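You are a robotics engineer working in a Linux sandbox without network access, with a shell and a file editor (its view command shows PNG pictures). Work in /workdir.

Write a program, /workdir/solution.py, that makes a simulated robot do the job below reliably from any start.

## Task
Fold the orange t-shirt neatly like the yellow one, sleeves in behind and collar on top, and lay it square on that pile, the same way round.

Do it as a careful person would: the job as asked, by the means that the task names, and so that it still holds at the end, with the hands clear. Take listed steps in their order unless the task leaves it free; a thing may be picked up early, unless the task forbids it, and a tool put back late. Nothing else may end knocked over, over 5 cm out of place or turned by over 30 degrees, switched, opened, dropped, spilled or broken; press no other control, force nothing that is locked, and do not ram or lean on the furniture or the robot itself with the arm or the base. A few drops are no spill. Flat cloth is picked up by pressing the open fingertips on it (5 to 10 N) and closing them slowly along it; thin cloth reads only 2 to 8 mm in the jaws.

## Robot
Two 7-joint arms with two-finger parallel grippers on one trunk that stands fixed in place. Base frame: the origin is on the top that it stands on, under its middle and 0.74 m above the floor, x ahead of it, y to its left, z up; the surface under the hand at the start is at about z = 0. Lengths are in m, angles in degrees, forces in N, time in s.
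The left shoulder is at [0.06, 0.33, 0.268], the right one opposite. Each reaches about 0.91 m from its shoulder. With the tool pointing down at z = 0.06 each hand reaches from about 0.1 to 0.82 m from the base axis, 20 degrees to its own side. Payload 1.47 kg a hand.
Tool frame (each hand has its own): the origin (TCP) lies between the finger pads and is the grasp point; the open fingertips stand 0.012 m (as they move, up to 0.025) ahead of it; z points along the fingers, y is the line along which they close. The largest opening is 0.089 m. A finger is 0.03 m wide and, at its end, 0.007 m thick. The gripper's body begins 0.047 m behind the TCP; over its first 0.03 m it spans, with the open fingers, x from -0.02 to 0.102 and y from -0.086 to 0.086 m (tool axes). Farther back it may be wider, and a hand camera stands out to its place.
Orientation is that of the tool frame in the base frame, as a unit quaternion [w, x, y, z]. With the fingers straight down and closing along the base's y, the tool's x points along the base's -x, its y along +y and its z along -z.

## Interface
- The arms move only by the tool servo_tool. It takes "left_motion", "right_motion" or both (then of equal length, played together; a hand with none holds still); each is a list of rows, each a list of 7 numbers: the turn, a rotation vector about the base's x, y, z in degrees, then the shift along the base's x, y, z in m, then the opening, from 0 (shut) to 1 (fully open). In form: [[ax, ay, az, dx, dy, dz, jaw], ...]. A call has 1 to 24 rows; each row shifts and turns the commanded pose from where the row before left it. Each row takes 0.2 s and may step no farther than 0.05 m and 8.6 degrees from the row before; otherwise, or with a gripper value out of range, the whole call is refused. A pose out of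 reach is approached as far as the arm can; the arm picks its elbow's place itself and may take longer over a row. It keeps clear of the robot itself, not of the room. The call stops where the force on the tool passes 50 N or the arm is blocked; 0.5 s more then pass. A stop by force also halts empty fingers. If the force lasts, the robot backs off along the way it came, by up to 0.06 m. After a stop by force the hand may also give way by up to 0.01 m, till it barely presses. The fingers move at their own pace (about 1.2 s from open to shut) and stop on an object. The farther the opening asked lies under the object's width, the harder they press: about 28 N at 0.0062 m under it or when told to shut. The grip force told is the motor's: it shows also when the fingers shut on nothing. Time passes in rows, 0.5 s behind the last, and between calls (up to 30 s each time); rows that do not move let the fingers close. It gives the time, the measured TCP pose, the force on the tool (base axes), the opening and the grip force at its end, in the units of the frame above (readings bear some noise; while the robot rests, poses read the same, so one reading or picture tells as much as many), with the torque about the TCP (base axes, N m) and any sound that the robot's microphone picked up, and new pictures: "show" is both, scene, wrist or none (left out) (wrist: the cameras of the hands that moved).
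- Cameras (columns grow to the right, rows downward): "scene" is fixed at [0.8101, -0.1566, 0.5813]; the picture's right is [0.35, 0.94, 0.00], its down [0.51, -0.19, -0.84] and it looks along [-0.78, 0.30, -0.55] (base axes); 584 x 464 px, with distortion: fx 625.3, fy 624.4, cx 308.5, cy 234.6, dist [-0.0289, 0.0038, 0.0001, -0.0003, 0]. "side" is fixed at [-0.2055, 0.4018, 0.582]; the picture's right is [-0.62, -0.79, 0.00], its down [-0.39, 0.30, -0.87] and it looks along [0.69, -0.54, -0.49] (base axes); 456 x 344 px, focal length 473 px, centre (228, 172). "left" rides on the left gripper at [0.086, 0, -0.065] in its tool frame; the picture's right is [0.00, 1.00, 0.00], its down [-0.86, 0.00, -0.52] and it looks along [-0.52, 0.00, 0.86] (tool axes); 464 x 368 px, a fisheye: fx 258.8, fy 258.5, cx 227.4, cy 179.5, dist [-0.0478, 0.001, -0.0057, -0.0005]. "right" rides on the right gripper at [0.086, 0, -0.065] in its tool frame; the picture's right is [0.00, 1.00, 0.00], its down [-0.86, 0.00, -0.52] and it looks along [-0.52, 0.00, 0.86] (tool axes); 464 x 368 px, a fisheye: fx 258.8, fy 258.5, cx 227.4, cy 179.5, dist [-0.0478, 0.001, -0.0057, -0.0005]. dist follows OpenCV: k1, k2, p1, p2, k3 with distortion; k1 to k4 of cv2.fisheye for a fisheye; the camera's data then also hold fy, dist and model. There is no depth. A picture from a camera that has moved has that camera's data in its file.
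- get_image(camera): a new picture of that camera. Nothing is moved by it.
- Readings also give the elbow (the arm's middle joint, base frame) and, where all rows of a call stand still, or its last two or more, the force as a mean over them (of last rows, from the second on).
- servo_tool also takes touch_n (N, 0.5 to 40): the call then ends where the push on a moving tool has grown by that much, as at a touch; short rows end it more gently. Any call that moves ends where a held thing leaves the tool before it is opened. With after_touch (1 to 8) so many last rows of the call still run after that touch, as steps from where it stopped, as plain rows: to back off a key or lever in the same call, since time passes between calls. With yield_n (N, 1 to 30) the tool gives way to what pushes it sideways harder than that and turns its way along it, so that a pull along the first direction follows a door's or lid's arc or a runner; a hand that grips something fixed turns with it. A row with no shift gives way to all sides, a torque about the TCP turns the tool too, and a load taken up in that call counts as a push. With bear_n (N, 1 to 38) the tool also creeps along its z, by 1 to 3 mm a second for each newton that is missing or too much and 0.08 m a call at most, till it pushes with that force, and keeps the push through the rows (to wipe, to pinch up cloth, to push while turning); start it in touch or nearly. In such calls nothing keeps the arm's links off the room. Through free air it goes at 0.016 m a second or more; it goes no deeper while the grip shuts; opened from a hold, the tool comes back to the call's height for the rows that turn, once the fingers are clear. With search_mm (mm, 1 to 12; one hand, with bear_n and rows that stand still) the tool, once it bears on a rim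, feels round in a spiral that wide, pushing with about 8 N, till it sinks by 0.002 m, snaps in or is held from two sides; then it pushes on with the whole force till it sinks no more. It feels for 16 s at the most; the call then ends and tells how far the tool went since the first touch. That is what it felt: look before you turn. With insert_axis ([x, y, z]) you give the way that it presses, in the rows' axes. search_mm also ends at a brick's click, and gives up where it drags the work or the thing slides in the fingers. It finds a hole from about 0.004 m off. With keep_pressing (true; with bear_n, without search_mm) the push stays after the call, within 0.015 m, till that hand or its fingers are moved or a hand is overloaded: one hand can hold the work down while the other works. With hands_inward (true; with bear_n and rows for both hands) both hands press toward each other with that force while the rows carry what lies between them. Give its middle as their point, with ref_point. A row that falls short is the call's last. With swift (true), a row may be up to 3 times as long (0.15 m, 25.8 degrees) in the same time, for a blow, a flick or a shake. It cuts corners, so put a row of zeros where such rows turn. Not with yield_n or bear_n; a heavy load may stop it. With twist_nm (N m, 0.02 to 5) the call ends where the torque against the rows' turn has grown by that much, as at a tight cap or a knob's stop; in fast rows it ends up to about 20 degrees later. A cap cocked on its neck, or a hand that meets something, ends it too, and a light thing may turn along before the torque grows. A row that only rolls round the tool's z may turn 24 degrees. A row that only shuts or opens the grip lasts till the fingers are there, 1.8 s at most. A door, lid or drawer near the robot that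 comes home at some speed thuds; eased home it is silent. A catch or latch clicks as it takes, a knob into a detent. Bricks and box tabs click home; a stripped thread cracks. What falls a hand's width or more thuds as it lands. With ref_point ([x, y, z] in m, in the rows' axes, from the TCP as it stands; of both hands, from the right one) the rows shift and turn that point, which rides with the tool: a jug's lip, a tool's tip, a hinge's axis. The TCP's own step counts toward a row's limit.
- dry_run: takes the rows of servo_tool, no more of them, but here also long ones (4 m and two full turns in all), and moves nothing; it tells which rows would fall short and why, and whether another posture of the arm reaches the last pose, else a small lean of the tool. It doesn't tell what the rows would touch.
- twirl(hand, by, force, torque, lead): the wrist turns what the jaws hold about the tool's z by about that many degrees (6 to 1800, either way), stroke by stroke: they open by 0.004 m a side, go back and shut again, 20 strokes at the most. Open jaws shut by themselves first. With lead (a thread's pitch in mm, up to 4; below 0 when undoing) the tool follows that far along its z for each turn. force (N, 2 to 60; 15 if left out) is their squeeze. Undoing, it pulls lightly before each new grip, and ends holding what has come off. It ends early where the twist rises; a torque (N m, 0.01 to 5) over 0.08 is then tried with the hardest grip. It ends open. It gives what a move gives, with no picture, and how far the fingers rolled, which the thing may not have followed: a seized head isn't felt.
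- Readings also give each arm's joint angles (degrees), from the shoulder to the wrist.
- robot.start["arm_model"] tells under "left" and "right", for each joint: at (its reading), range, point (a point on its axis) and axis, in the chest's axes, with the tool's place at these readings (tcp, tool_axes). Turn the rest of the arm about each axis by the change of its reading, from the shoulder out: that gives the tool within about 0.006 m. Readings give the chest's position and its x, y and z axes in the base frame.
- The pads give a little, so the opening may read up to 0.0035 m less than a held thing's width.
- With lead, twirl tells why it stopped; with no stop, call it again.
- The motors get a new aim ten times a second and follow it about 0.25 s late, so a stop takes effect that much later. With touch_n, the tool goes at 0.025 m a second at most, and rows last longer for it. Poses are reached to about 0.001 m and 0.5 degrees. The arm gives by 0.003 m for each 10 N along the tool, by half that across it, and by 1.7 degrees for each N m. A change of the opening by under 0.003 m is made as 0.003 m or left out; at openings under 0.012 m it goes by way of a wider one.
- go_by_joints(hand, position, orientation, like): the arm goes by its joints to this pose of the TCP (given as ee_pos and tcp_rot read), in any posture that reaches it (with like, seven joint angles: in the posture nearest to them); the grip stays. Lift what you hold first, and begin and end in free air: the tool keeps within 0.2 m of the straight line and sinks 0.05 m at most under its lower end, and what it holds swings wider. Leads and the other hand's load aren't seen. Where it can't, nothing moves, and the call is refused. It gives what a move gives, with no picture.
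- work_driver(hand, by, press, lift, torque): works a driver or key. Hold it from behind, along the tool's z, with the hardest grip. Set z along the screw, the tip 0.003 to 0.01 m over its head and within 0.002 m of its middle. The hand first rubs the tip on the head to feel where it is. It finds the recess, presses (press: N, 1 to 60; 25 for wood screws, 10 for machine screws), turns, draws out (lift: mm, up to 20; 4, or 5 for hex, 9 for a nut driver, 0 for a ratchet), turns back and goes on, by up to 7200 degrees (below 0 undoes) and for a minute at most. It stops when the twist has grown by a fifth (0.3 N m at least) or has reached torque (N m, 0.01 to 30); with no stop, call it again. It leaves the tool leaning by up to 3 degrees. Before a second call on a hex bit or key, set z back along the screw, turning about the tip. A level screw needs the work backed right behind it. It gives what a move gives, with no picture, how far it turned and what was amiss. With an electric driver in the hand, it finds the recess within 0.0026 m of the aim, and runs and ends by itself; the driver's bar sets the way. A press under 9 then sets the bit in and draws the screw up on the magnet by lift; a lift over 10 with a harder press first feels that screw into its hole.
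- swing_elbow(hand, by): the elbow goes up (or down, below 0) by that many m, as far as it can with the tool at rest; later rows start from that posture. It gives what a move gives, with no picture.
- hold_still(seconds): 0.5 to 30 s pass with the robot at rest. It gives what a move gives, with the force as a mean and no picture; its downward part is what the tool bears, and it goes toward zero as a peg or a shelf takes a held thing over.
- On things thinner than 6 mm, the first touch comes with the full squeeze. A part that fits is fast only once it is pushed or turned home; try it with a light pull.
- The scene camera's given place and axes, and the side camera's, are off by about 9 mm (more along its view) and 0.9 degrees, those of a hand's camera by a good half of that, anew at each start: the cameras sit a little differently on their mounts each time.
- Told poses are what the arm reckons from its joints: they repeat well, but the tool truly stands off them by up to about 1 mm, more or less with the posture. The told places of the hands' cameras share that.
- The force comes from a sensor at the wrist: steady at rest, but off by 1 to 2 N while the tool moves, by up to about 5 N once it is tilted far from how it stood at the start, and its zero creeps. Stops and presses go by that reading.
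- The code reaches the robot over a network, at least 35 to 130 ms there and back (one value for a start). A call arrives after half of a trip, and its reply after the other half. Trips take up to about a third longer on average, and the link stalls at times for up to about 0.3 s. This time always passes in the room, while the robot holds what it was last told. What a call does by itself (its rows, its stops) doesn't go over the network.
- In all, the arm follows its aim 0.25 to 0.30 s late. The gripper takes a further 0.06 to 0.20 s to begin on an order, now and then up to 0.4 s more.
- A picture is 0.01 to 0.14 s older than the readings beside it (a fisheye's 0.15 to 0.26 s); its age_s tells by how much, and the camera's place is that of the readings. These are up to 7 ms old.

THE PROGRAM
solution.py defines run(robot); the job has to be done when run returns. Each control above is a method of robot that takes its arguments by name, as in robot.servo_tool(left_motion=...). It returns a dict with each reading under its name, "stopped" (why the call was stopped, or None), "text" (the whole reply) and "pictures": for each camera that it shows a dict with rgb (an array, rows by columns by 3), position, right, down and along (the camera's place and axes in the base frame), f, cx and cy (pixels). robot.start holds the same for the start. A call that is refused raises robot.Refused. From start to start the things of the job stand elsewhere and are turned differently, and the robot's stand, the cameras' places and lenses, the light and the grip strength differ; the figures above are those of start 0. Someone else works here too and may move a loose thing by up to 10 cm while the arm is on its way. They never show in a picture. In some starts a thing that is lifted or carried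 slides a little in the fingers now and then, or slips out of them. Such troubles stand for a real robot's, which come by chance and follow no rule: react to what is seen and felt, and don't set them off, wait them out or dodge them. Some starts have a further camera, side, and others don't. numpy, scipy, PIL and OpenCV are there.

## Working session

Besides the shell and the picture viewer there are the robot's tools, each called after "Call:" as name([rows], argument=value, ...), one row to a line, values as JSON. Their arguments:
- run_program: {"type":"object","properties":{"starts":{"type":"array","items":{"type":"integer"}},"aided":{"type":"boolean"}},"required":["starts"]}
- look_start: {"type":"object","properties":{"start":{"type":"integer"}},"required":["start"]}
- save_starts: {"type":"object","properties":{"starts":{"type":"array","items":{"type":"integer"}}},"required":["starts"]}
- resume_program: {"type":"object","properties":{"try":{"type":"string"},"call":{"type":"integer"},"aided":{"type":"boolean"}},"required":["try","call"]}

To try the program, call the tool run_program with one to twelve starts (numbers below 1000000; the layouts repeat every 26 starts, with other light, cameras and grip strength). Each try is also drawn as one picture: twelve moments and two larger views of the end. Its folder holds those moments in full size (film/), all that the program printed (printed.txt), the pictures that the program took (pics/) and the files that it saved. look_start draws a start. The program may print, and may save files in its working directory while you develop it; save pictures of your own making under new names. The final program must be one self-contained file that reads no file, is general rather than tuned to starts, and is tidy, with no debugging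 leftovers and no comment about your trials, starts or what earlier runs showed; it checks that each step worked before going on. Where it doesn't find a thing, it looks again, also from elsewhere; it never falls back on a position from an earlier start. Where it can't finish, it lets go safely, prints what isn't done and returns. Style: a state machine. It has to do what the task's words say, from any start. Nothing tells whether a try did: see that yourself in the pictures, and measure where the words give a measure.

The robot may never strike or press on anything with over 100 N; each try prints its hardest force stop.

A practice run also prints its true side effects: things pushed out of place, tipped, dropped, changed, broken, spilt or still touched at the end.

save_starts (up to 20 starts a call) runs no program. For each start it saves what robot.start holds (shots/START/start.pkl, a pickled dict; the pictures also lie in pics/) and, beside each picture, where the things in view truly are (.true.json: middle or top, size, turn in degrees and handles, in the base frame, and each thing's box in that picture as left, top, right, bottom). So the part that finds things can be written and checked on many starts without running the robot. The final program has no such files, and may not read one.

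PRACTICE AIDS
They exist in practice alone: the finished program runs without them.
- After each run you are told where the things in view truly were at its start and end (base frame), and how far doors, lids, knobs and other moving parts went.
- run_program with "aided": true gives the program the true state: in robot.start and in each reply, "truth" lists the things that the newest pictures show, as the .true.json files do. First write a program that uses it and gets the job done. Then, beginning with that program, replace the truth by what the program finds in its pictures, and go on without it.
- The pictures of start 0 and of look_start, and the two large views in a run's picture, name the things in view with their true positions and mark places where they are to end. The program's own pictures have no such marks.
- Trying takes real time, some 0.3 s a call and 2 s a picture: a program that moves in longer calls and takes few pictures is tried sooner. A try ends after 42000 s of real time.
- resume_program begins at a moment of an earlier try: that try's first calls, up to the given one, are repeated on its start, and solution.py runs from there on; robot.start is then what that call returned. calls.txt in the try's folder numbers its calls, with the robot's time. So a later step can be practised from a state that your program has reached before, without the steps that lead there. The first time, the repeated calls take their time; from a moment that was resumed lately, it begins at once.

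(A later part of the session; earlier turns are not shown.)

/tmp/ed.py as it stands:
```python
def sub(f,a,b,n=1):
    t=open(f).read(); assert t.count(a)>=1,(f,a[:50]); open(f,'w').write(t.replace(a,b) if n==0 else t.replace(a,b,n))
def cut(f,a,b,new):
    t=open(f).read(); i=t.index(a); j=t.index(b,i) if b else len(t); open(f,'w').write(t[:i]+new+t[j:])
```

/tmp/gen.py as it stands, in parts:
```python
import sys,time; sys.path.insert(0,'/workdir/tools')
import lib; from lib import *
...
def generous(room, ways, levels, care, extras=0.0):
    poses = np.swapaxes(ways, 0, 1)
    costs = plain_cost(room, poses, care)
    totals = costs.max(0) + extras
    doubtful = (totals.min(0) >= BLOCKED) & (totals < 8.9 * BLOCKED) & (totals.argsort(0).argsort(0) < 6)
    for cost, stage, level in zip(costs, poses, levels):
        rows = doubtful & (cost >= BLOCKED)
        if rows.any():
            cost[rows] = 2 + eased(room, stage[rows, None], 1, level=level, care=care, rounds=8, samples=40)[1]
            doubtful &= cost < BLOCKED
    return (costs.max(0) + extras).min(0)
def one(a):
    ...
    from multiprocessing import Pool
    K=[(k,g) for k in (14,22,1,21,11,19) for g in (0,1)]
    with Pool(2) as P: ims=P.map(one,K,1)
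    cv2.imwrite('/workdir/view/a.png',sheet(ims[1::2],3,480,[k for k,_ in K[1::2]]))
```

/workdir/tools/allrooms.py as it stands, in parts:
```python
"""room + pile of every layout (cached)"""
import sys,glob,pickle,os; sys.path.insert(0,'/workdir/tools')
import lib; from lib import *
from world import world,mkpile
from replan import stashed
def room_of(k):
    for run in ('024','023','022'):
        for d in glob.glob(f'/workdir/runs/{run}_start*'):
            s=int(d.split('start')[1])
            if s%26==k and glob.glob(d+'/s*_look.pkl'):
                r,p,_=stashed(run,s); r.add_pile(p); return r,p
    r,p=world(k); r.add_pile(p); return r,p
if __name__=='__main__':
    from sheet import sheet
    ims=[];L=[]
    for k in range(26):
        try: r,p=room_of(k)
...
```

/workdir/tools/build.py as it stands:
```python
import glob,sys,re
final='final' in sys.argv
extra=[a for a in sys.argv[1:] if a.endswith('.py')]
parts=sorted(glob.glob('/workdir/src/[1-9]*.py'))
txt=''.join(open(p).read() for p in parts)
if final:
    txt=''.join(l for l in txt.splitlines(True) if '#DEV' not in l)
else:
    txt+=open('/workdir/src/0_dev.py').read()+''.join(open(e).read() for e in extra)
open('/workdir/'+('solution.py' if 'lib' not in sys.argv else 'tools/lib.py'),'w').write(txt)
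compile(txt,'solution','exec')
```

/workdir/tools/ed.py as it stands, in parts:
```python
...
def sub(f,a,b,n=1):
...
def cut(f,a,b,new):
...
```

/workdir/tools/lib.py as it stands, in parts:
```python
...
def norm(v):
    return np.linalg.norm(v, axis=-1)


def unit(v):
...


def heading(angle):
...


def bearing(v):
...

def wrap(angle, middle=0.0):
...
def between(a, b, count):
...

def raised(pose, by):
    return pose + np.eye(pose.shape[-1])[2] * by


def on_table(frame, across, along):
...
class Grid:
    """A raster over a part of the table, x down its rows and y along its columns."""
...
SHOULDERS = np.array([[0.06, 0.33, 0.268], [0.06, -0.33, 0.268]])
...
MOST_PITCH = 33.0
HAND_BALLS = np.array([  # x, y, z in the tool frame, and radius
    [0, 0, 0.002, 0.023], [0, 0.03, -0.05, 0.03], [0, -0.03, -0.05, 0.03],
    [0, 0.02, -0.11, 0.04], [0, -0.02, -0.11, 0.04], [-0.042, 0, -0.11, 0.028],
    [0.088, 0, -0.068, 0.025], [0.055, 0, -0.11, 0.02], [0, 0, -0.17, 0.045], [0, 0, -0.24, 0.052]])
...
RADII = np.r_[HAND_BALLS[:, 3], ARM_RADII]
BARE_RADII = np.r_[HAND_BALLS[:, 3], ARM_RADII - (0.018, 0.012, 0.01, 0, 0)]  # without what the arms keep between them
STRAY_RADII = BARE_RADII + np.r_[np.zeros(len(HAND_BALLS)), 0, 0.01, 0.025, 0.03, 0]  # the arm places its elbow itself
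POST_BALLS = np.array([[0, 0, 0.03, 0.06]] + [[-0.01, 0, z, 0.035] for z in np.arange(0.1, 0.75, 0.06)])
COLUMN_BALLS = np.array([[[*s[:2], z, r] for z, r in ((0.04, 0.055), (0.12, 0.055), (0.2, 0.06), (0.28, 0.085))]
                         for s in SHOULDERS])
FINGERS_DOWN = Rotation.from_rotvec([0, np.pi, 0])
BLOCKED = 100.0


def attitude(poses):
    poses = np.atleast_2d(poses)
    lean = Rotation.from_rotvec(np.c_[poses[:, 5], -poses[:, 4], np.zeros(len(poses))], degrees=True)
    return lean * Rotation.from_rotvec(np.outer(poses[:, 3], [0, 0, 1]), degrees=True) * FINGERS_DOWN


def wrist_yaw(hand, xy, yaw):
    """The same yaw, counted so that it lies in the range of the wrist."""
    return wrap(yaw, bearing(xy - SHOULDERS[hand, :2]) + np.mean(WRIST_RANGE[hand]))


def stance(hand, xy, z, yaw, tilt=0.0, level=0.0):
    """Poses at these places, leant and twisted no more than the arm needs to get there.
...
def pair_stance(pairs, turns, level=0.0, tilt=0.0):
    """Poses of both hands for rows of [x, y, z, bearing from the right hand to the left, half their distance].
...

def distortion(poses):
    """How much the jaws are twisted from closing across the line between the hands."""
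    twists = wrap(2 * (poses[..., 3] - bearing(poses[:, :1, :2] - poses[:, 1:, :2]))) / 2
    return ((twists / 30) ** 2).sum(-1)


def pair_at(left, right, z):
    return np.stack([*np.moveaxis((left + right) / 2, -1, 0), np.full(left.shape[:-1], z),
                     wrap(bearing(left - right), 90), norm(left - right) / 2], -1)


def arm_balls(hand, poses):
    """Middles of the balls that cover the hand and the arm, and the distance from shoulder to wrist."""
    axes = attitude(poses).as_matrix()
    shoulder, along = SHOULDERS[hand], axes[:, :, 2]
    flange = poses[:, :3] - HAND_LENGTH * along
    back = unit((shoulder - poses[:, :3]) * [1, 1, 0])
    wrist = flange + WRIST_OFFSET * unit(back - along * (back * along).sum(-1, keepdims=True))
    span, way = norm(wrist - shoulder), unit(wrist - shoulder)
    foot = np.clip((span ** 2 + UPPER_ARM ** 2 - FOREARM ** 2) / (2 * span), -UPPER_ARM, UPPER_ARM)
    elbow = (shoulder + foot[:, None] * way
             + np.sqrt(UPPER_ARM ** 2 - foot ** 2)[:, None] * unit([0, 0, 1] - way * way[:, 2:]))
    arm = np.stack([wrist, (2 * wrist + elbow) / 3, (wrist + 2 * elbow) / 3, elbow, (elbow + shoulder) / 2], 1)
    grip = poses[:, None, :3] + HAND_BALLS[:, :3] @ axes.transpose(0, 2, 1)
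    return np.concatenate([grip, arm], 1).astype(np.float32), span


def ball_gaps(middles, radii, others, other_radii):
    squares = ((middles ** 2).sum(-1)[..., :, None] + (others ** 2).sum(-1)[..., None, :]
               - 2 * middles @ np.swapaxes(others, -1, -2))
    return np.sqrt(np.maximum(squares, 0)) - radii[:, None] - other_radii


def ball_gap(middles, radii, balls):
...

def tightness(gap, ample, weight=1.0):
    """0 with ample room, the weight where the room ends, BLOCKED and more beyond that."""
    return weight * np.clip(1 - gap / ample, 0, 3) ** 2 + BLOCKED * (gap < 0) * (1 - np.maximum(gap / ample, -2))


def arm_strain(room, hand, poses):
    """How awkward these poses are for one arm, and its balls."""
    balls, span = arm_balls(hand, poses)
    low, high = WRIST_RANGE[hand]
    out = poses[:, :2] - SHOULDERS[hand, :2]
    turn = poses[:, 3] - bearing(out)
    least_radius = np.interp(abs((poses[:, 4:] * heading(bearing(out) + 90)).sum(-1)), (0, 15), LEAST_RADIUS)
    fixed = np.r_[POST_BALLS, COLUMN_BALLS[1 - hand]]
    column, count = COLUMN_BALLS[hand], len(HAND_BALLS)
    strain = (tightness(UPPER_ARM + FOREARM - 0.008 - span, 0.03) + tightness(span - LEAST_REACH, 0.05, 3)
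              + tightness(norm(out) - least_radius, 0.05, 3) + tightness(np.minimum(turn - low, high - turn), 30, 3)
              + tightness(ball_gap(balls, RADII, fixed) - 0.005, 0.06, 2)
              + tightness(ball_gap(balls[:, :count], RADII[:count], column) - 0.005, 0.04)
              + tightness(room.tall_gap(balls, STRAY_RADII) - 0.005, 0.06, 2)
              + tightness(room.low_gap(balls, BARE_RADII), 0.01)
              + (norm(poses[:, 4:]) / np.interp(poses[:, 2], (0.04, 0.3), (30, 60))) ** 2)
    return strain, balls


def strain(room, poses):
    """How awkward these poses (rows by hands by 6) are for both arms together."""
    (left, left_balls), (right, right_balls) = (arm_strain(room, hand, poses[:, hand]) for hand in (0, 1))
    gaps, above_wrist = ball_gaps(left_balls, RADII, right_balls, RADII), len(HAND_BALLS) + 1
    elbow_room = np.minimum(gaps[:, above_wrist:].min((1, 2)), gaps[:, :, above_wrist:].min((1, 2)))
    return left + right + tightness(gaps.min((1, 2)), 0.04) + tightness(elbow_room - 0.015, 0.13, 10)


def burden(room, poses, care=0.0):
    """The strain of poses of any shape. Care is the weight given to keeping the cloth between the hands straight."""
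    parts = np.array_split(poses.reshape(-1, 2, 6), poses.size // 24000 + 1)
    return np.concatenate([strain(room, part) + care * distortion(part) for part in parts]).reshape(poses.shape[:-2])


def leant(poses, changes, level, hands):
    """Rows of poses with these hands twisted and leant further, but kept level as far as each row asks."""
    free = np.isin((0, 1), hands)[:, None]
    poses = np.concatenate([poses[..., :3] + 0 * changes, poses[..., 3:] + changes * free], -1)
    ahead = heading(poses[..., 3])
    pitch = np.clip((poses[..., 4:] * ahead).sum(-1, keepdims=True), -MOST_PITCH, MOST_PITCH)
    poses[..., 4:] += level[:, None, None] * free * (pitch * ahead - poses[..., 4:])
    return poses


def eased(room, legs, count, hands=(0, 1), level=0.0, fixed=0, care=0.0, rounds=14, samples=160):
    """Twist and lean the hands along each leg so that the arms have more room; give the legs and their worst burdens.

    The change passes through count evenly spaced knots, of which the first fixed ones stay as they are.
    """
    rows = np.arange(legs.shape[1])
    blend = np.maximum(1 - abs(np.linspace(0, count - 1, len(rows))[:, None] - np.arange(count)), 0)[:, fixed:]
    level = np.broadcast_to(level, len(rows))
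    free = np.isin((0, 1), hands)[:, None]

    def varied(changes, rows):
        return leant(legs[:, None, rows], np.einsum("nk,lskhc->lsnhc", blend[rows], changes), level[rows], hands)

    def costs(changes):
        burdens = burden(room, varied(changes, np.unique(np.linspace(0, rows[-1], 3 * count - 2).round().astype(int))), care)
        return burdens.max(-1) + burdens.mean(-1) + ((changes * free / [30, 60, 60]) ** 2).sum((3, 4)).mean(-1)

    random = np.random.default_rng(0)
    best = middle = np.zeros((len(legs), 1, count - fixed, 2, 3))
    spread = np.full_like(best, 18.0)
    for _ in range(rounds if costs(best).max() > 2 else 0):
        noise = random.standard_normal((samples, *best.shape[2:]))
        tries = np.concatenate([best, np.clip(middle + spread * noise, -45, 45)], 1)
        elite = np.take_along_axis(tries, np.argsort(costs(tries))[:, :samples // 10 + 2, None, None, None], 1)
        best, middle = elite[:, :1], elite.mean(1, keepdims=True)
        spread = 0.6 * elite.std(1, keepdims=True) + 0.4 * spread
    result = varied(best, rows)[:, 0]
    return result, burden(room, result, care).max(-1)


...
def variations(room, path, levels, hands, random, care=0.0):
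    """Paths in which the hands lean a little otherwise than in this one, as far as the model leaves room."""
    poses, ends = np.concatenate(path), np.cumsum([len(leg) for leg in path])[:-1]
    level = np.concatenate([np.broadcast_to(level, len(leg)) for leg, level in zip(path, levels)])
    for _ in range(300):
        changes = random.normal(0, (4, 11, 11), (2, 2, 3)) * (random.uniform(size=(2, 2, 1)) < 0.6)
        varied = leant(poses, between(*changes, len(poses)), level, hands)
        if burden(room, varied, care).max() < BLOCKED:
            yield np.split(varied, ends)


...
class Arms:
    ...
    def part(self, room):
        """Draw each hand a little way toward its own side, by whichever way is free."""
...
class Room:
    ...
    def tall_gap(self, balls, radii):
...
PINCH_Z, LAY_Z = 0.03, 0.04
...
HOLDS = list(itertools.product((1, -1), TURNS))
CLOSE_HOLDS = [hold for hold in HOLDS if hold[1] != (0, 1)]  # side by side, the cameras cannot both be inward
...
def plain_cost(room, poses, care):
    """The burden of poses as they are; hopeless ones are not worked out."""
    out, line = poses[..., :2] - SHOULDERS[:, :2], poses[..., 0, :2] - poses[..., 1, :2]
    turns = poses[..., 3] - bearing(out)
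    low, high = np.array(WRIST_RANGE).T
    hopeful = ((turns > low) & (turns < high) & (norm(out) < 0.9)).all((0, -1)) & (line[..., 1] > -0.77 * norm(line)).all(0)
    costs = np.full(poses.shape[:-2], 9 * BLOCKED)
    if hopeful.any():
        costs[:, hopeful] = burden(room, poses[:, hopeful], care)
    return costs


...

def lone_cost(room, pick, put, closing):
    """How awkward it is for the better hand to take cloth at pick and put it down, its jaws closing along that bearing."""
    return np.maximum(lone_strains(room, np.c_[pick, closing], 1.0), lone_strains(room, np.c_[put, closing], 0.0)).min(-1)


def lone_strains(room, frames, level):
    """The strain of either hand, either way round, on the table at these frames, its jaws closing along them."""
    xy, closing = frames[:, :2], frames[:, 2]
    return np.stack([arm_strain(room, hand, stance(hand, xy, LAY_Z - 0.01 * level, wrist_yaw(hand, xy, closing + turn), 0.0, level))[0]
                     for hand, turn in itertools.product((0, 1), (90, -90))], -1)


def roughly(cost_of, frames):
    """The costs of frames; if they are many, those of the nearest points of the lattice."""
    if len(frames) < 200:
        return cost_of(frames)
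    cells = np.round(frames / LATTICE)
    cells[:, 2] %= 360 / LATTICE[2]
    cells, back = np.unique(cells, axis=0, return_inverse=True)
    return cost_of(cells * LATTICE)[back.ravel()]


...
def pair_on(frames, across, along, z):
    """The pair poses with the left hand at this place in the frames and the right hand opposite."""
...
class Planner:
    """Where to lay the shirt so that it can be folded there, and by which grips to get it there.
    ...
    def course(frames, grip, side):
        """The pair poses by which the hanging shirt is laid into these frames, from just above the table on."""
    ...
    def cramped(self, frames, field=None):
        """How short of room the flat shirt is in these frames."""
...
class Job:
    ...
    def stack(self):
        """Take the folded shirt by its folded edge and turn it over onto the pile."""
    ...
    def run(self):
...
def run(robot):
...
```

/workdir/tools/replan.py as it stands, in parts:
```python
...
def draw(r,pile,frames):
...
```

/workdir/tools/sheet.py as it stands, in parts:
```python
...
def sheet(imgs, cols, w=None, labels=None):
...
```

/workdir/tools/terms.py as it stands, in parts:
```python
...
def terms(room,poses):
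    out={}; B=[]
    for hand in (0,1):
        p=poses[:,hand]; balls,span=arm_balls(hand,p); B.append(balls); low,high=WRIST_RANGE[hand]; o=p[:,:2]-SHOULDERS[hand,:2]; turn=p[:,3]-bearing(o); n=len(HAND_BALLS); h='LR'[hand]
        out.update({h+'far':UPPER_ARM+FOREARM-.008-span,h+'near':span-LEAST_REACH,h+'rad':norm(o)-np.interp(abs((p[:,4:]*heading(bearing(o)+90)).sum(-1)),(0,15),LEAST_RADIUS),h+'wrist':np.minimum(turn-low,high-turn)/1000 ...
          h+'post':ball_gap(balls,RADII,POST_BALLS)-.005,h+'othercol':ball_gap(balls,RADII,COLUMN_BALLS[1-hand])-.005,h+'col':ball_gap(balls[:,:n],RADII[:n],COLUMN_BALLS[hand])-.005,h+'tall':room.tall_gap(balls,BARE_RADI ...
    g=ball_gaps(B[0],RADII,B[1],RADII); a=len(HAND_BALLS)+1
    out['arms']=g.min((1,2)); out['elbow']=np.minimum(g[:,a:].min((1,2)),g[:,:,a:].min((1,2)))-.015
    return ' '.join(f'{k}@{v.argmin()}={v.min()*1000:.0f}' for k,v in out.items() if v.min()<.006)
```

View /workdir/view/a.png

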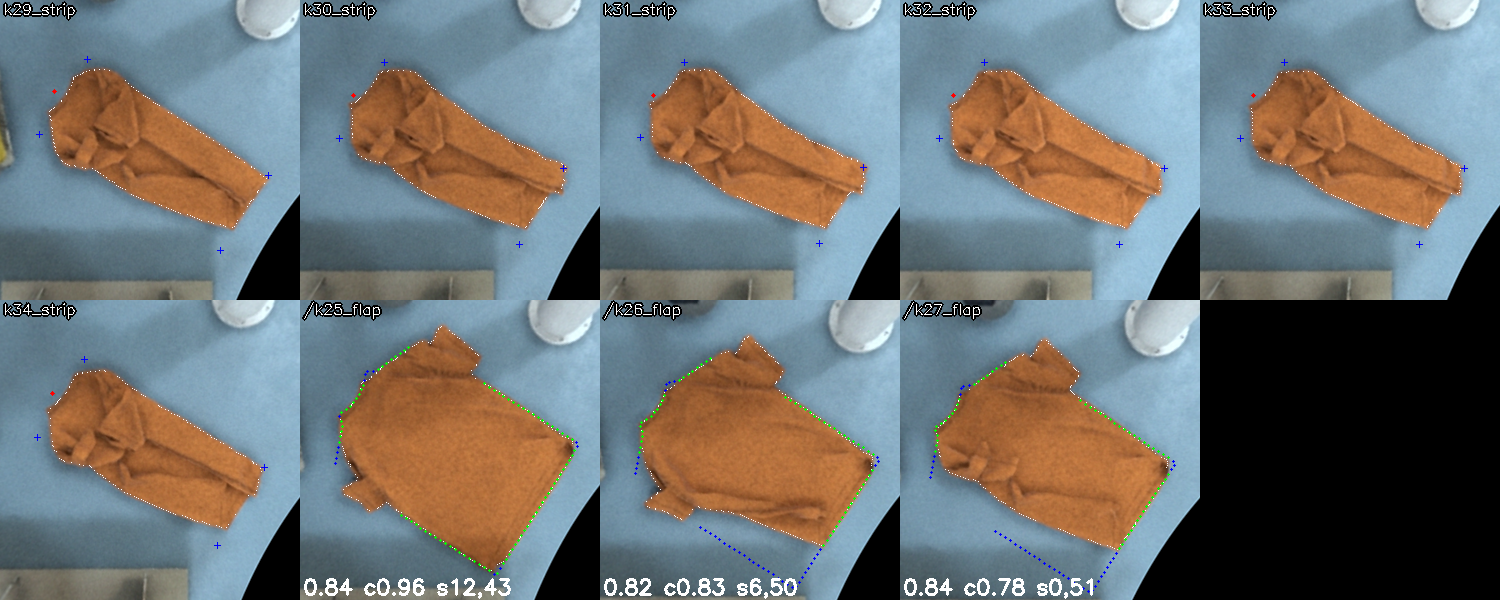

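```bash
cd /workdir; cat tools/ed.py; cat > /tmp/e27.py <<'E'
import sys; sys.path.insert(0,'/workdir/tools')
from ed import sub,cut
sub('2_model','''FINGERS_DOWN = Rotation''','''LEANS = np.array(list(itertools.product((0, -22, 22), (0, -12, 12), (0, -15, 15, -30, 30))))  # twist, outward, sideways
FINGERS_DOWN = Rotation''')
cut('2_model','def strain(room, poses):','def burden(','''def crowding(balls, others):
    """How awkward it is that the arms with these balls are so near to each other."""
    gaps, above_wrist = ball_gaps(balls, RADII, others, RADII), len(HAND_BALLS) + 1
    elbow_room = np.minimum(gaps[..., above_wrist:, :].min((-1, -2)), gaps[..., above_wrist:].min((-1, -2)))
    return tightness(gaps.min((-1, -2)), 0.04) + tightness(elbow_room - 0.015, 0.13, 10)


def strain(room, poses):
    """How awkward these poses (rows by hands by 6) are for both arms together."""
    (left, left_balls), (right, right_balls) = (arm_strain(room, hand, poses[:, hand]) for hand in (0, 1))
    return left + right + crowding(left_balls, right_balls)


''')
cut('2_model','def leant(','def eased(','''def leant(poses, changes, level):
    """Poses twisted and leant further, but kept level as far as asked."""
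    poses = np.concatenate([poses[..., :3] + 0 * changes, poses[..., 3:] + changes], -1)
    ahead = heading(poses[..., 3])
    pitch = np.clip((poses[..., 4:] * ahead).sum(-1, keepdims=True), -MOST_PITCH, MOST_PITCH)
    poses[..., 4:] += level * (pitch * ahead - poses[..., 4:])
    return poses


def leanings(room, hand, poses, level):
    """The strain and the balls of one arm in each of these poses, changed by each of the LEANS."""
    outward = np.c_[np.zeros((len(poses), 2)), bearing(poses[:, :2] - SHOULDERS[hand, :2])][:, None]
    changes = np.dstack([np.tile(LEANS[:, 0], (len(poses), 1)), on_table(outward, LEANS[:, 2], LEANS[:, 1])])
    costs, balls = arm_strain(room, hand, leant(poses[:, None], changes, level).reshape(-1, 6))
    return costs.reshape(-1, len(LEANS)), balls.reshape(-1, len(LEANS), *balls.shape[1:])


def relieved(room, poses, level, care):
    """The burdens of poses after each hand in turn has taken the best of the LEANS."""
    result, rows, own, balls = np.full(len(poses), 9 * BLOCKED), np.arange(len(poses)), [], []
    for hand in (0, 1):
        costs, middles = leanings(room, hand, poses[rows, hand], level)
        costs = costs + care * ((twists(poses[rows])[:, hand, None] + LEANS[:, 0]) / 30) ** 2
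        free = costs.min(1) < BLOCKED
        own = [part[free] for part in (*own, np.where(costs < BLOCKED, costs, 9 * BLOCKED))]
        rows, balls = rows[free], [part[free] for part in (*balls, middles)]
        if not len(rows):
            return result
    each, best = np.arange(len(rows)), own[1].argmin(1)
    for hand in (0, 1, 0):
        costs = own[hand] + own[1 - hand][each, best, None] + crowding(balls[hand], balls[1 - hand][each, best, None])
        best = costs.argmin(1)
    result[rows] = costs.min(1)
    return result


''')
sub('2_model','''        return leant(legs[:, None, rows], np.einsum("nk,lskhc->lsnhc", blend[rows], changes), level[rows], hands)''',
'''        changes = np.einsum("nk,lskhc->lsnhc", blend[rows], changes)
        return leant(legs[:, None, rows], changes * free, level[rows, None, None] * free)''')
sub('2_model','''    for _ in range(300):''','''    free = np.isin((0, 1), hands)[:, None]
    for _ in range(300):''')
sub('2_model','''leant(poses, between(*changes, len(poses)), level, hands)''','''leant(poses, between(*changes, len(poses)) * free, level[:, None, None] * free)''')
cut('2_model','def distortion(','def pair_at(','''def twists(poses):
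    """How far the jaws are twisted from closing across the line between the hands."""
    return wrap(2 * (poses[..., 3] - bearing(poses[:, :1, :2] - poses[:, 1:, :2]))) / 2


def distortion(poses):
    return ((twists(poses) / 30) ** 2).sum(-1)


''')
cut('6_plan','''    doubtful = (totals.min(0)''','def lone_cost','''    doubtful = (totals.min(0) >= BLOCKED) & (totals != 9 * BLOCKED) & (np.asarray(extras) < BLOCKED)
    for cost, stage, level in zip(costs, poses, levels):
        rows = doubtful & (cost >= BLOCKED)
        if rows.any():
            cost[rows] = 2 + np.concatenate([relieved(room, part, level, care) for part in portions(stage[rows], 200)])
            doubtful &= cost < BLOCKED
    return (costs.max(0) + extras).min(0)


''')
sub('6_plan',"(totals != 9 * BLOCKED) & (np.asarray(extras) < BLOCKED)","np.isfinite(totals) & (np.asarray(extras) < BLOCKED)")
sub('6_plan',"costs = np.full(poses.shape[:-2], 9 * BLOCKED)","costs = np.full(poses.shape[:-2], np.inf)")
sub('6_plan',"""            doubtful &= cost < BLOCKED
    return (costs.max(0) + extras).min(0)""","""            doubtful &= cost < BLOCKED
    return np.minimum((costs.max(0) + extras).min(0), 9 * BLOCKED)""")
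cut('6_plan','''    xy, closing = frames[:, :2], frames[:, 2]''','def roughly','''    xy, closing, costs = frames[:, :2], frames[:, 2], []
    for hand, turn in itertools.product((0, 1), (90, -90)):
        poses = stance(hand, xy, LAY_Z - 0.01 * level, wrist_yaw(hand, xy, closing + turn), 0.0, level)
        cost = arm_strain(room, hand, poses)[0]
        rows = (cost >= BLOCKED) & (norm(xy - SHOULDERS[hand, :2]) < 0.9)
        if rows.any():
            cost[rows] = 2 + np.concatenate([leanings(room, hand, part, level)[0].min(1) for part in portions(poses[rows], 200)])
        costs.append(cost)
    return np.stack(costs, -1)


''')
sub('1_geometry','def raised(','''def portions(rows, most):
    return np.array_split(rows, len(rows) // most + 1)


def raised(''')
sub('2_model','''    parts = np.array_split(poses.reshape(-1, 2, 6), poses.size // 24000 + 1)
''','''    parts = portions(poses.reshape(-1, 2, 6), 2000)
''')
E
python /tmp/e27.py; python tools/build.py lib; sed -i 's/for g in (0,1)\]/for g in (0,)]/; s/ims\[1::2\]/ims/; s/K\[1::2\]/K/' /tmp/gen.py; OMP_NUM_THREADS=1 python /tmp/gen.py; cat > /tmp/prof.py <<'E'
import sys,cProfile,pstats; sys.path.insert(0,'/workdir/tools')
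from lib import *
from allrooms import room_of
r,p=room_of(int(sys.argv[1])); cProfile.run('Planner(r,p)','/tmp/prof'); pstats.Stats('/tmp/prof').sort_stats('cumtime').print_stats(24)
E
OMP_NUM_THREADS=1 python /tmp/prof.py 1 | tail -n 28 | cut -c1-130
```

```text
def _p(f): return f if '/' in f else f'/workdir/src/{f}.py'
def sub(f,a,b,n=1):
    f=_p(f); t=open(f).read(); assert t.count(a)>=1,(f,a[:50]); open(f,'w').write(t.replace(a,b) if n==0 else t.replace(a,b,n))
def cut(f,a,b,new):
    f=_p(f); t=open(f).read(); i=t.index(a); j=t.index(b,i) if b else len(t); open(f,'w').write(t[:i]+new+t[j:])
14 0 room 73 lay 16 {0: 1, 15: 5, 120: 6, 135: 1, 285: 1, 315: 2} flaps 1 2h 0 halve 5 all {} 1s
22 0 room 500 lay 39 {90: 1, 105: 2, 255: 1, 270: 5, 285: 8, 300: 9, 315: 5, 330: 3, 345: 5} flaps 35 2h 0 halve 1 all {} 1s
21 0 room 500 lay 73 {0: 4, 15: 21, 30: 6, 90: 4, 105: 1, 195: 4, 255: 2, 270: 5, 285: 3, 315: 8, 330: 9, 345: 6} flaps 25 2h 6 halve 16 all {195: 3} 2s
1 0 room 500 lay 173 {0: 13, 90: 20, 105: 26, 120: 17, 240: 4, 255: 12, 270: 22, 285: 30, 300: 12, 315: 2, 330: 2, 345: 13} flaps 43 2h 0 halve 52 all {105: 2, 270: 5, 285: 13, 315: 1} 4s
11 0 room 500 lay 170 {0: 20, 15: 12, 75: 1, 105: 1, 150: 2, 165: 8, 180: 19, 195: 7, 225: 1, 255: 2, 270: 11, 285: 20, 300: 23, 315: 12, 330: 11, 345: 20} flaps 135 2h 18 halve 78 all {0: 17, 15: 7, 150: 1, 165: 4, 180: 6, 195: 1, 255: 1, 285: 1, 300: 1, 315: 1, 330: 2, 345: 17} 3s
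19 0 room 263 lay 103 {0: 9, 15: 10, 30: 1, 45: 3, 60: 2, 75: 1, 105: 4, 120: 13, 135: 7, 225: 6, 240: 2, 255: 3, 270: 3, 285: 9, 300: 15, 315: 13, 345: 2} flaps 19 2h 15 halve 78 all {270: 1, 285: 5, 300: 9, 315: 1} 3s

   ncalls  tottime  percall  cumtime  percall filename:lineno(function)
        1    0.000    0.000   36.253   36.253 {built-in method builtins.exec}
        1    0.000    0.000   36.253   36.253 <string>:1(<module>)
        1    0.006    0.006   36.253   36.253 /workdir/tools/lib.py:1078(__init__)
       62    0.071    0.001   30.737    0.496 /workdir/tools/lib.py:981(least_cost)
      970    0.189    0.000   29.974    0.031 /workdir/tools/lib.py:222(arm_strain)
      297    0.140    0.000   28.989    0.098 /workdir/tools/lib.py:277(relieved)
      682    0.028    0.000   28.267    0.041 /workdir/tools/lib.py:269(leanings)
     2920   12.882    0.004   15.051    0.005 /workdir/tools/lib.py:207(ball_gaps)
     1940    0.346    0.000   13.322    0.007 /workdir/tools/lib.py:213(ball_gap)
        1    0.000    0.000   10.912   10.912 /workdir/tools/lib.py:1174(fold_cost)
      970    1.442    0.001    9.707    0.010 /workdir/tools/lib.py:191(arm_balls)
      970    7.405    0.008    7.490    0.008 /workdir/tools/lib.py:119(attitude)
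        2    0.001    0.001    6.932    3.466 /workdir/tools/lib.py:1212(flap_cost)
    31213    5.677    0.000    5.677    0.000 {method 'reduce' of 'numpy.ufunc' objects}
     1940    0.789    0.000    5.485    0.003 /workdir/tools/lib.py:722(gap)
      980    0.022    0.000    4.355    0.004 /workdir/tools/lib.py:241(crowding)
     2080    1.101    0.001    4.314    0.002 /workdir/tools/lib.py:76(read)
        1    0.000    0.000    3.976    3.976 /workdir/tools/lib.py:1179(<lambda>)
      3/1    0.000    0.000    3.976    3.976 /workdir/tools/lib.py:1204(with_tows)
       14    0.007    0.001    3.823    0.273 /workdir/tools/lib.py:1003(lone_strains)
        2    0.000    0.000    3.510    1.755 /workdir/tools/lib.py:1220(strip_cost)
      3/2    0.002    0.001    3.487    1.743 /workdir/tools/lib.py:1185(tow_costs)
      6/4    0.000    0.000    3.366    0.841 /workdir/tools/lib.py:1016(roughly)
```

```bash
cd /workdir; cat > /tmp/e28.py <<'E'
import sys; sys.path.insert(0,'/workdir/tools')
from ed import sub,cut
cut('2_model','def attitude(','def wrist_yaw','''def tool_axes(poses):
    """The tool's x, y and z for rows of poses."""
    lean, toward = np.radians(norm(poses[:, 4:]))[:, None], unit(poses[:, 4:])
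    level = np.stack([-heading(poses[:, 3]), heading(poses[:, 3] + 90)], 1)
    share = (level * toward[:, None]).sum(-1)
    swung = np.dstack([level + (share * (np.cos(lean) - 1))[..., None] * toward[:, None], share * np.sin(lean)])
    return np.concatenate([swung, np.c_[toward * np.sin(lean), -np.cos(lean)][:, None]], 1)


def attitude(poses):
    return Rotation.from_matrix(tool_axes(np.atleast_2d(poses)).transpose(0, 2, 1))


''')
sub('2_model','FINGERS_DOWN = Rotation.from_rotvec([0, np.pi, 0])\n','')
sub('2_model','axes = attitude(poses).as_matrix()','axes = tool_axes(poses)')
sub('2_model','axes[:, :, 2]','axes[:, 2]')
sub('2_model','HAND_BALLS[:, :3] @ axes.transpose(0, 2, 1)','HAND_BALLS[:, :3] @ axes')
cut('2_model','POST_BALLS =','LEANS =','''POST = ((0, 0, 0.03, 0.03, 0.06), (-0.01, 0, 0.1, 0.7, 0.035))  # upright rods: x, y, lowest and highest z, radius
COLUMNS = [((x, y, 0.04, 0.2, 0.055), (x, y, 0.28, 0.28, 0.085)) for x, y, _ in SHOULDERS]
''')
cut('2_model','def ball_gaps(','def tightness','''def ball_gaps(balls, others):
    squares = (balls ** 2).sum(-1)[..., :, None] + (others ** 2).sum(-1)[..., None, :] - 2 * balls @ np.swapaxes(others, -1, -2)
    return np.sqrt(np.maximum(squares, 0)) - (RADII[:, None] + RADII).astype(np.float32)


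def rod_gap(balls, rods):
    """The least gap between rods and the first so many balls of an arm."""
    xs, ys, zs = np.moveaxis(balls, -1, 0)
    gaps = np.min([np.sqrt((xs - x) ** 2 + (ys - y) ** 2 + (zs - np.clip(zs, low, high)) ** 2) - radius
                   for x, y, low, high, radius in np.array(rods, np.float32)], 0)
    return (gaps - RADII[:balls.shape[-2]]).min(-1)


''')
sub('2_model','''    fixed = np.r_[POST_BALLS, COLUMN_BALLS[1 - hand]]
    column, count = COLUMN_BALLS[hand], len(HAND_BALLS)
''','')
sub('2_model','ball_gap(balls, RADII, fixed)','rod_gap(balls, POST + COLUMNS[1 - hand])')
sub('2_model','ball_gap(balls[:, :count], RADII[:count], column)','rod_gap(balls[:, :len(HAND_BALLS)], COLUMNS[hand])')
sub('2_model','ball_gaps(balls, RADII, others, RADII)','ball_gaps(balls, others)')
t='/workdir/tools/terms.py'
sub(t,'ball_gap(balls,RADII,POST_BALLS)','rod_gap(balls,POST)'); sub(t,'ball_gap(balls,RADII,COLUMN_BALLS[1-hand])','rod_gap(balls,COLUMNS[1-hand])'); sub(t,'ball_gap(balls[:,:n],RADII[:n],COLUMN_BALLS[hand])','rod_gap(balls[:,:n],COLUMNS[hand])'); sub(t,'ball_gaps(B[0],RADII,B[1],RADII)','ball_gaps(B[0],B[1])'); sub(t,'room.tall_gap(balls,BARE_RADII)','room.tall_gap(balls,STRAY_RADII)')
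E
cp tools/lib.py /tmp/oldlib.py; python /tmp/e28.py; python tools/build.py lib; grep -n 'BALLS\|FINGERS_DOWN' src/[3-9]*; cat > /tmp/cmp.py <<'E'
import sys; sys.path.insert(0,'/workdir/tools'); sys.path.insert(0,'/tmp')
import oldlib; from lib import *
from allrooms import room_of
from terms import terms
P=np.random.default_rng(0).normal(0,40,(50,6)); P[0,4:]=0; print(abs(oldlib.attitude(P).as_matrix()-attitude(P).as_matrix()).max())
for k,what in ((14,'lay'),(11,'halve'),(19,'lay')):
    r,pile=room_of(k); p=Planner.__new__(Planner); p.room,p.pile=r,pile
    m=np.mgrid[0.2:0.7:0.025,-0.45:0.46:0.025,0:360:15].reshape(3,-1).T; F=np.c_[m[:,:2]-.21*heading(m[:,2]),m[:,2]]; F=F[p.cramped(F)<100][::1 if k==14 else 4][:200]
    if what=='lay': S=[(np.concatenate([pair_stance(q,t_) for s,t_ in HOLDS for q in p.course(F,'hem',s)[[i]]]),0.) for i in (-1,1)]
    else: S=[(np.concatenate([pair_stance(pair_on(F,s*.066,u,LAY_Z),t_,l) for s,t_ in CLOSE_HOLDS]),l) for u,l in((.008,1.),(.37,0.))]
    for poses,l in S:
        c=plain_cost(r,poses[None],1)[0]; poses=poses[np.isfinite(c)&(c>=100)][:400]
        d=relieved(r,poses,l,1); e,ec=eased(r,poses[:,None],1,level=l,care=1,rounds=8,samples=40); e=e[:,0]
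        miss=np.flatnonzero((ec<100)&(d>=100)); print(k,what,l,len(poses),'disc',(d<100).sum(),'cem',(ec<100).sum(),'missed',len(miss))
        for i in miss[::len(miss)//5+1]:
            rad=unit(poses[i,:,:2]-SHOULDERS[:,:2]); dt=e[i,:,4:]-poses[i,:,4:]
            print('    ',np.c_[e[i,:,3]-poses[i,:,3],(dt*rad).sum(1),dt[:,1]*rad[:,0]-dt[:,0]*rad[:,1]].round().astype(int).tolist(),round(ec[i]),terms(r,poses[i][None]))
E
OMP_NUM_THREADS=1 python /tmp/cmp.py
```

```text
2.3342439092743916e-14
14 lay 0.0 400 disc 100 cem 169 missed 69
     [[-40, 3, 17], [-3, 33, 30]] 8 Ltall@0=-30 Rpost@0=-58 Rothercol@0=-14
     [[-5, 4, -8], [1, 16, 36]] 8 Ltall@0=-35 Rpost@0=-96
     [[9, 0, -3], [-6, 20, 34]] 6 Lcol@0=6 Ltall@0=3 Rpost@0=-81 Rothercol@0=-11
     [[10, 3, -4], [0, 22, 37]] 7 Lcol@0=6 Ltall@0=3 Rpost@0=-81
     [[-10, -2, 12], [-23, 32, 5]] 5 Rothercol@0=-7 Rtall@0=-30
14 lay 0.0 308 disc 110 cem 227 missed 117
     [[3, 13, -20], [0, 39, 28]] 10 arms@0=-95 elbow@0=-110
     [[9, 51, 8], [-5, 15, 30]] 9 arms@0=-91 elbow@0=-106
     [[10, 55, 14], [-12, 14, 32]] 10 arms@0=-90 elbow@0=-105
     [[9, 14, 13], [-2, 40, 42]] 10 Rpost@0=-55 arms@0=-53 elbow@0=-68
     [[-12, 62, 15], [-22, 6, 28]] 12 arms@0=-102 elbow@0=-117
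11 halve 1.0 400 disc 109 cem 149 missed 40
     [[-42, -8, 21], [9, 9, 8]] 13 Lrad@0=-22
     [[2, 9, 1], [44, 22, 13]] 7 Rpost@0=-14 Rothercol@0=-80 elbow@0=1
     [[-4, 0, 1], [38, 24, 8]] 9 Rpost@0=-7 Rothercol@0=-66 elbow@0=-2
     [[32, -6, -17], [-7, 3, -3]] 13 Lrad@0=-31 Rwrist@0=5 arms@0=-27
     [[-14, 4, 6], [-34, 9, 23]] 6 arms@0=-36
11 halve 0.0 400 disc 255 cem 286 missed 33
     [[-14, 2, -18], [0, -11, 11]] 9 Rlow@0=-3 arms@0=-11
     [[0, 4, -27], [-23, 44, 11]] 5 Rpost@0=-5 Rothercol@0=-37 arms@0=-43 elbow@0=-58
     [[4, -16, -21], [-28, 41, 20]] 8 Rpost@0=-22 Rothercol@0=-99 arms@0=-4 elbow@0=-19
     [[2, -1, 9], [-5, 6, 20]] 7 Lrad@0=-5 Rothercol@0=-5
     [[13, -2, 10], [-7, 6, 2]] 5 Lrad@0=-13 arms@0=-0
19 lay 0.0 362 disc 160 cem 180 missed 20
     [[-33, 10, 15], [2, 31, 29]] 6 Ltall@0=-30 Rpost@0=-44
     [[-8, 44, 20], [-8, 25, 7]] 7 Rtall@0=-30 arms@0=-34 elbow@0=-49
     [[2, -25, -5], [-5, 4, -14]] 4 Llow@0=-1
     [[0, 4, 8], [-1, 42, 2]] 11 Rtall@0=-33
19 lay 0.0 249 disc 131 cem 205 missed 74
     [[-3, 17, -44], [-9, 51, -6]] 9 arms@0=-91 elbow@0=-106
     [[-5, 14, 14], [2, 38, 43]] 10 Rpost@0=-55 arms@0=-53 elbow@0=-68
     [[10, 14, -25], [-17, 34, 41]] 8 arms@0=-85 elbow@0=-100
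     [[4, 60, 12], [-7, 5, 31]] 12 arms@0=-102 elbow@0=-117
     [[-5, 42, -15], [-7, 22, 36]] 7 arms@0=-97 elbow@0=-112
```

```bash
cd /workdir; python - <<'E'
import sys; sys.path.insert(0,'/workdir/tools')
from ed import sub,cut
cut('2_model','LEANS =','BLOCKED =','''# Evenly scattered changes of a pose: a twist, a lean away from the shoulder and a lean sideways.
LEANS = ((np.outer(np.arange(96), (0.8192, 0.671, 0.5497)) + (0.5, 0.25, 0.5)) % 1 - (0.5, 0.25, 0.5)) * (80, 64, 76)
''')
E
python tools/build.py lib; OMP_NUM_THREADS=1 python /tmp/cmp.py | grep -v '^    '; OMP_NUM_THREADS=1 python /tmp/gen.py;  OMP_NUM_THREADS=1 python /tmp/prof.py 1 | tail -n 26 | head -14 | cut -c1-130
```

```text
2.3342439092743916e-14
14 lay 0.0 400 disc 168 cem 169 missed 9
14 lay 0.0 308 disc 214 cem 227 missed 13
11 halve 1.0 400 disc 133 cem 149 missed 16
11 halve 0.0 400 disc 281 cem 286 missed 10
19 lay 0.0 362 disc 176 cem 180 missed 6
19 lay 0.0 249 disc 196 cem 205 missed 9
22 0 room 500 lay 45 {90: 1, 105: 4, 120: 3, 255: 1, 270: 5, 285: 8, 300: 9, 315: 5, 330: 4, 345: 5} flaps 38 2h 0 halve 1 all {} 1s
14 0 room 73 lay 35 {0: 1, 15: 5, 105: 4, 120: 7, 135: 1, 285: 2, 300: 5, 315: 10} flaps 4 2h 2 halve 12 all {285: 1, 300: 2, 315: 1} 1s
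21 0 room 500 lay 76 {0: 4, 15: 22, 30: 6, 90: 4, 105: 3, 195: 5, 255: 2, 270: 4, 285: 3, 315: 8, 330: 9, 345: 6} flaps 30 2h 7 halve 17 all {195: 3} 2s
1 0 room 500 lay 180 {0: 13, 75: 7, 90: 20, 105: 27, 120: 18, 240: 2, 255: 12, 270: 22, 285: 30, 300: 12, 315: 2, 330: 2, 345: 13} flaps 56 2h 0 halve 65 all {75: 3, 105: 1, 120: 1, 255: 2, 270: 6, 285: 13, 315: 2} 4s
11 0 room 500 lay 200 {0: 20, 15: 12, 75: 2, 90: 6, 105: 5, 135: 3, 150: 7, 165: 14, 180: 20, 195: 7, 225: 1, 255: 2, 270: 11, 285: 21, 300: 24, 315: 14, 330: 11, 345: 20} flaps 164 2h 28 halve 122 all {0: 17, 15: 8, 75: 1, 90: 3, 105: 4, 135: 3, 150: 6, 165: 11, 180: 10, 195: 1, 255: 1, 285: 3, 300: 5, 315: 4, 330: 4, 345: 17} 3s
19 0 room 263 lay 133 {0: 9, 15: 10, 30: 1, 45: 4, 60: 3, 75: 1, 90: 5, 105: 12, 120: 15, 135: 7, 210: 1, 225: 7, 240: 3, 255: 3, 270: 5, 285: 11, 300: 18, 315: 16, 345: 2} flaps 29 2h 24 halve 104 all {60: 1, 75: 1, 90: 1, 105: 2, 270: 1, 285: 6, 300: 13, 315: 1} 4s
        1    0.000    0.000   33.630   33.630 {built-in method builtins.exec}
        1    0.000    0.000   33.630   33.630 <string>:1(<module>)
        1    0.004    0.004   33.630   33.630 /workdir/tools/lib.py:1085(__init__)
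       62    0.044    0.001   29.402    0.474 /workdir/tools/lib.py:988(least_cost)
      304    0.276    0.001   28.508    0.094 /workdir/tools/lib.py:284(relieved)
      699    0.027    0.000   23.085    0.033 /workdir/tools/lib.py:276(leanings)
      987    0.273    0.000   22.956    0.023 /workdir/tools/lib.py:231(arm_strain)
     1974    1.607    0.001   10.926    0.006 /workdir/tools/lib.py:729(gap)
        1    0.000    0.000    9.430    9.430 /workdir/tools/lib.py:1181(fold_cost)
     2114    2.170    0.001    8.460    0.004 /workdir/tools/lib.py:76(read)
      998    0.026    0.000    8.084    0.008 /workdir/tools/lib.py:248(crowding)
    32636    7.892    0.000    7.892    0.000 {method 'reduce' of 'numpy.ufunc' objects}
      987    2.410    0.002    6.288    0.006 /workdir/tools/lib.py:197(arm_balls)
```

```bash
cd /workdir; cat > /tmp/b14.py <<'E'
import sys; sys.path.insert(0,'/workdir/tools')
from lib import *
from allrooms import room_of
from replan import draw
from sheet import sheet
ims=[];L=[]
for k in (14,22,21,19):
    r,pile=room_of(k); G=Grid((-.05,-.45),(.8,.65),.0125); xy=G.xy.reshape(-1,2)
    for c in ((30,) if k in(14,19) else (100,0) if k==22 else (100,)):
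        s=lone_strains(r,np.c_[xy,np.full(len(xy),c)],1.0).min(-1)
        im=cv2.resize(draw(r,pile,[]),None,fx=2,fy=2,interpolation=0)
        for p,v in zip(xy,s):
            q=((p-r.grid.low)/.005-(0,50))*2
            if v<100: cv2.circle(im,(int(q[1]),int(q[0])),1,(0,150,0) if v<5 else (255,0,255),-1)
        ims.append(im); L.append(f'{k} closing {c}')
cv2.imwrite('/workdir/view/a.png',sheet(ims,3,520,L))
E
OMP_NUM_THREADS=1 python /tmp/b14.py; ls shots/14/pics shots/22/pics | head -20 | tr '\n' ' '; python - <<'E'
import cv2,numpy as np,glob
a=cv2.imread('/workdir/view/a.png'); b=cv2.imread(sorted(glob.glob('/workdir/shots/22/pics/*scene.png'))[0]); h=a.shape[0]//2
a[h:,-520:]=cv2.resize(b,(520,a.shape[0]-h)); cv2.imwrite('/workdir/view/a.png',a)
E
```

```text
shots/14/pics: 000_left.json 000_left.png 000_left.true.json 000_right.json 000_right.png 000_right.true.json 000_scene.json 000_scene.png 000_scene.true.json 000_side.json 000_side.png 000_side.true.json  shots/22/pics: 000_left.json 000_left.png 000_left.true.json 000_right.json 000_right.png 
```

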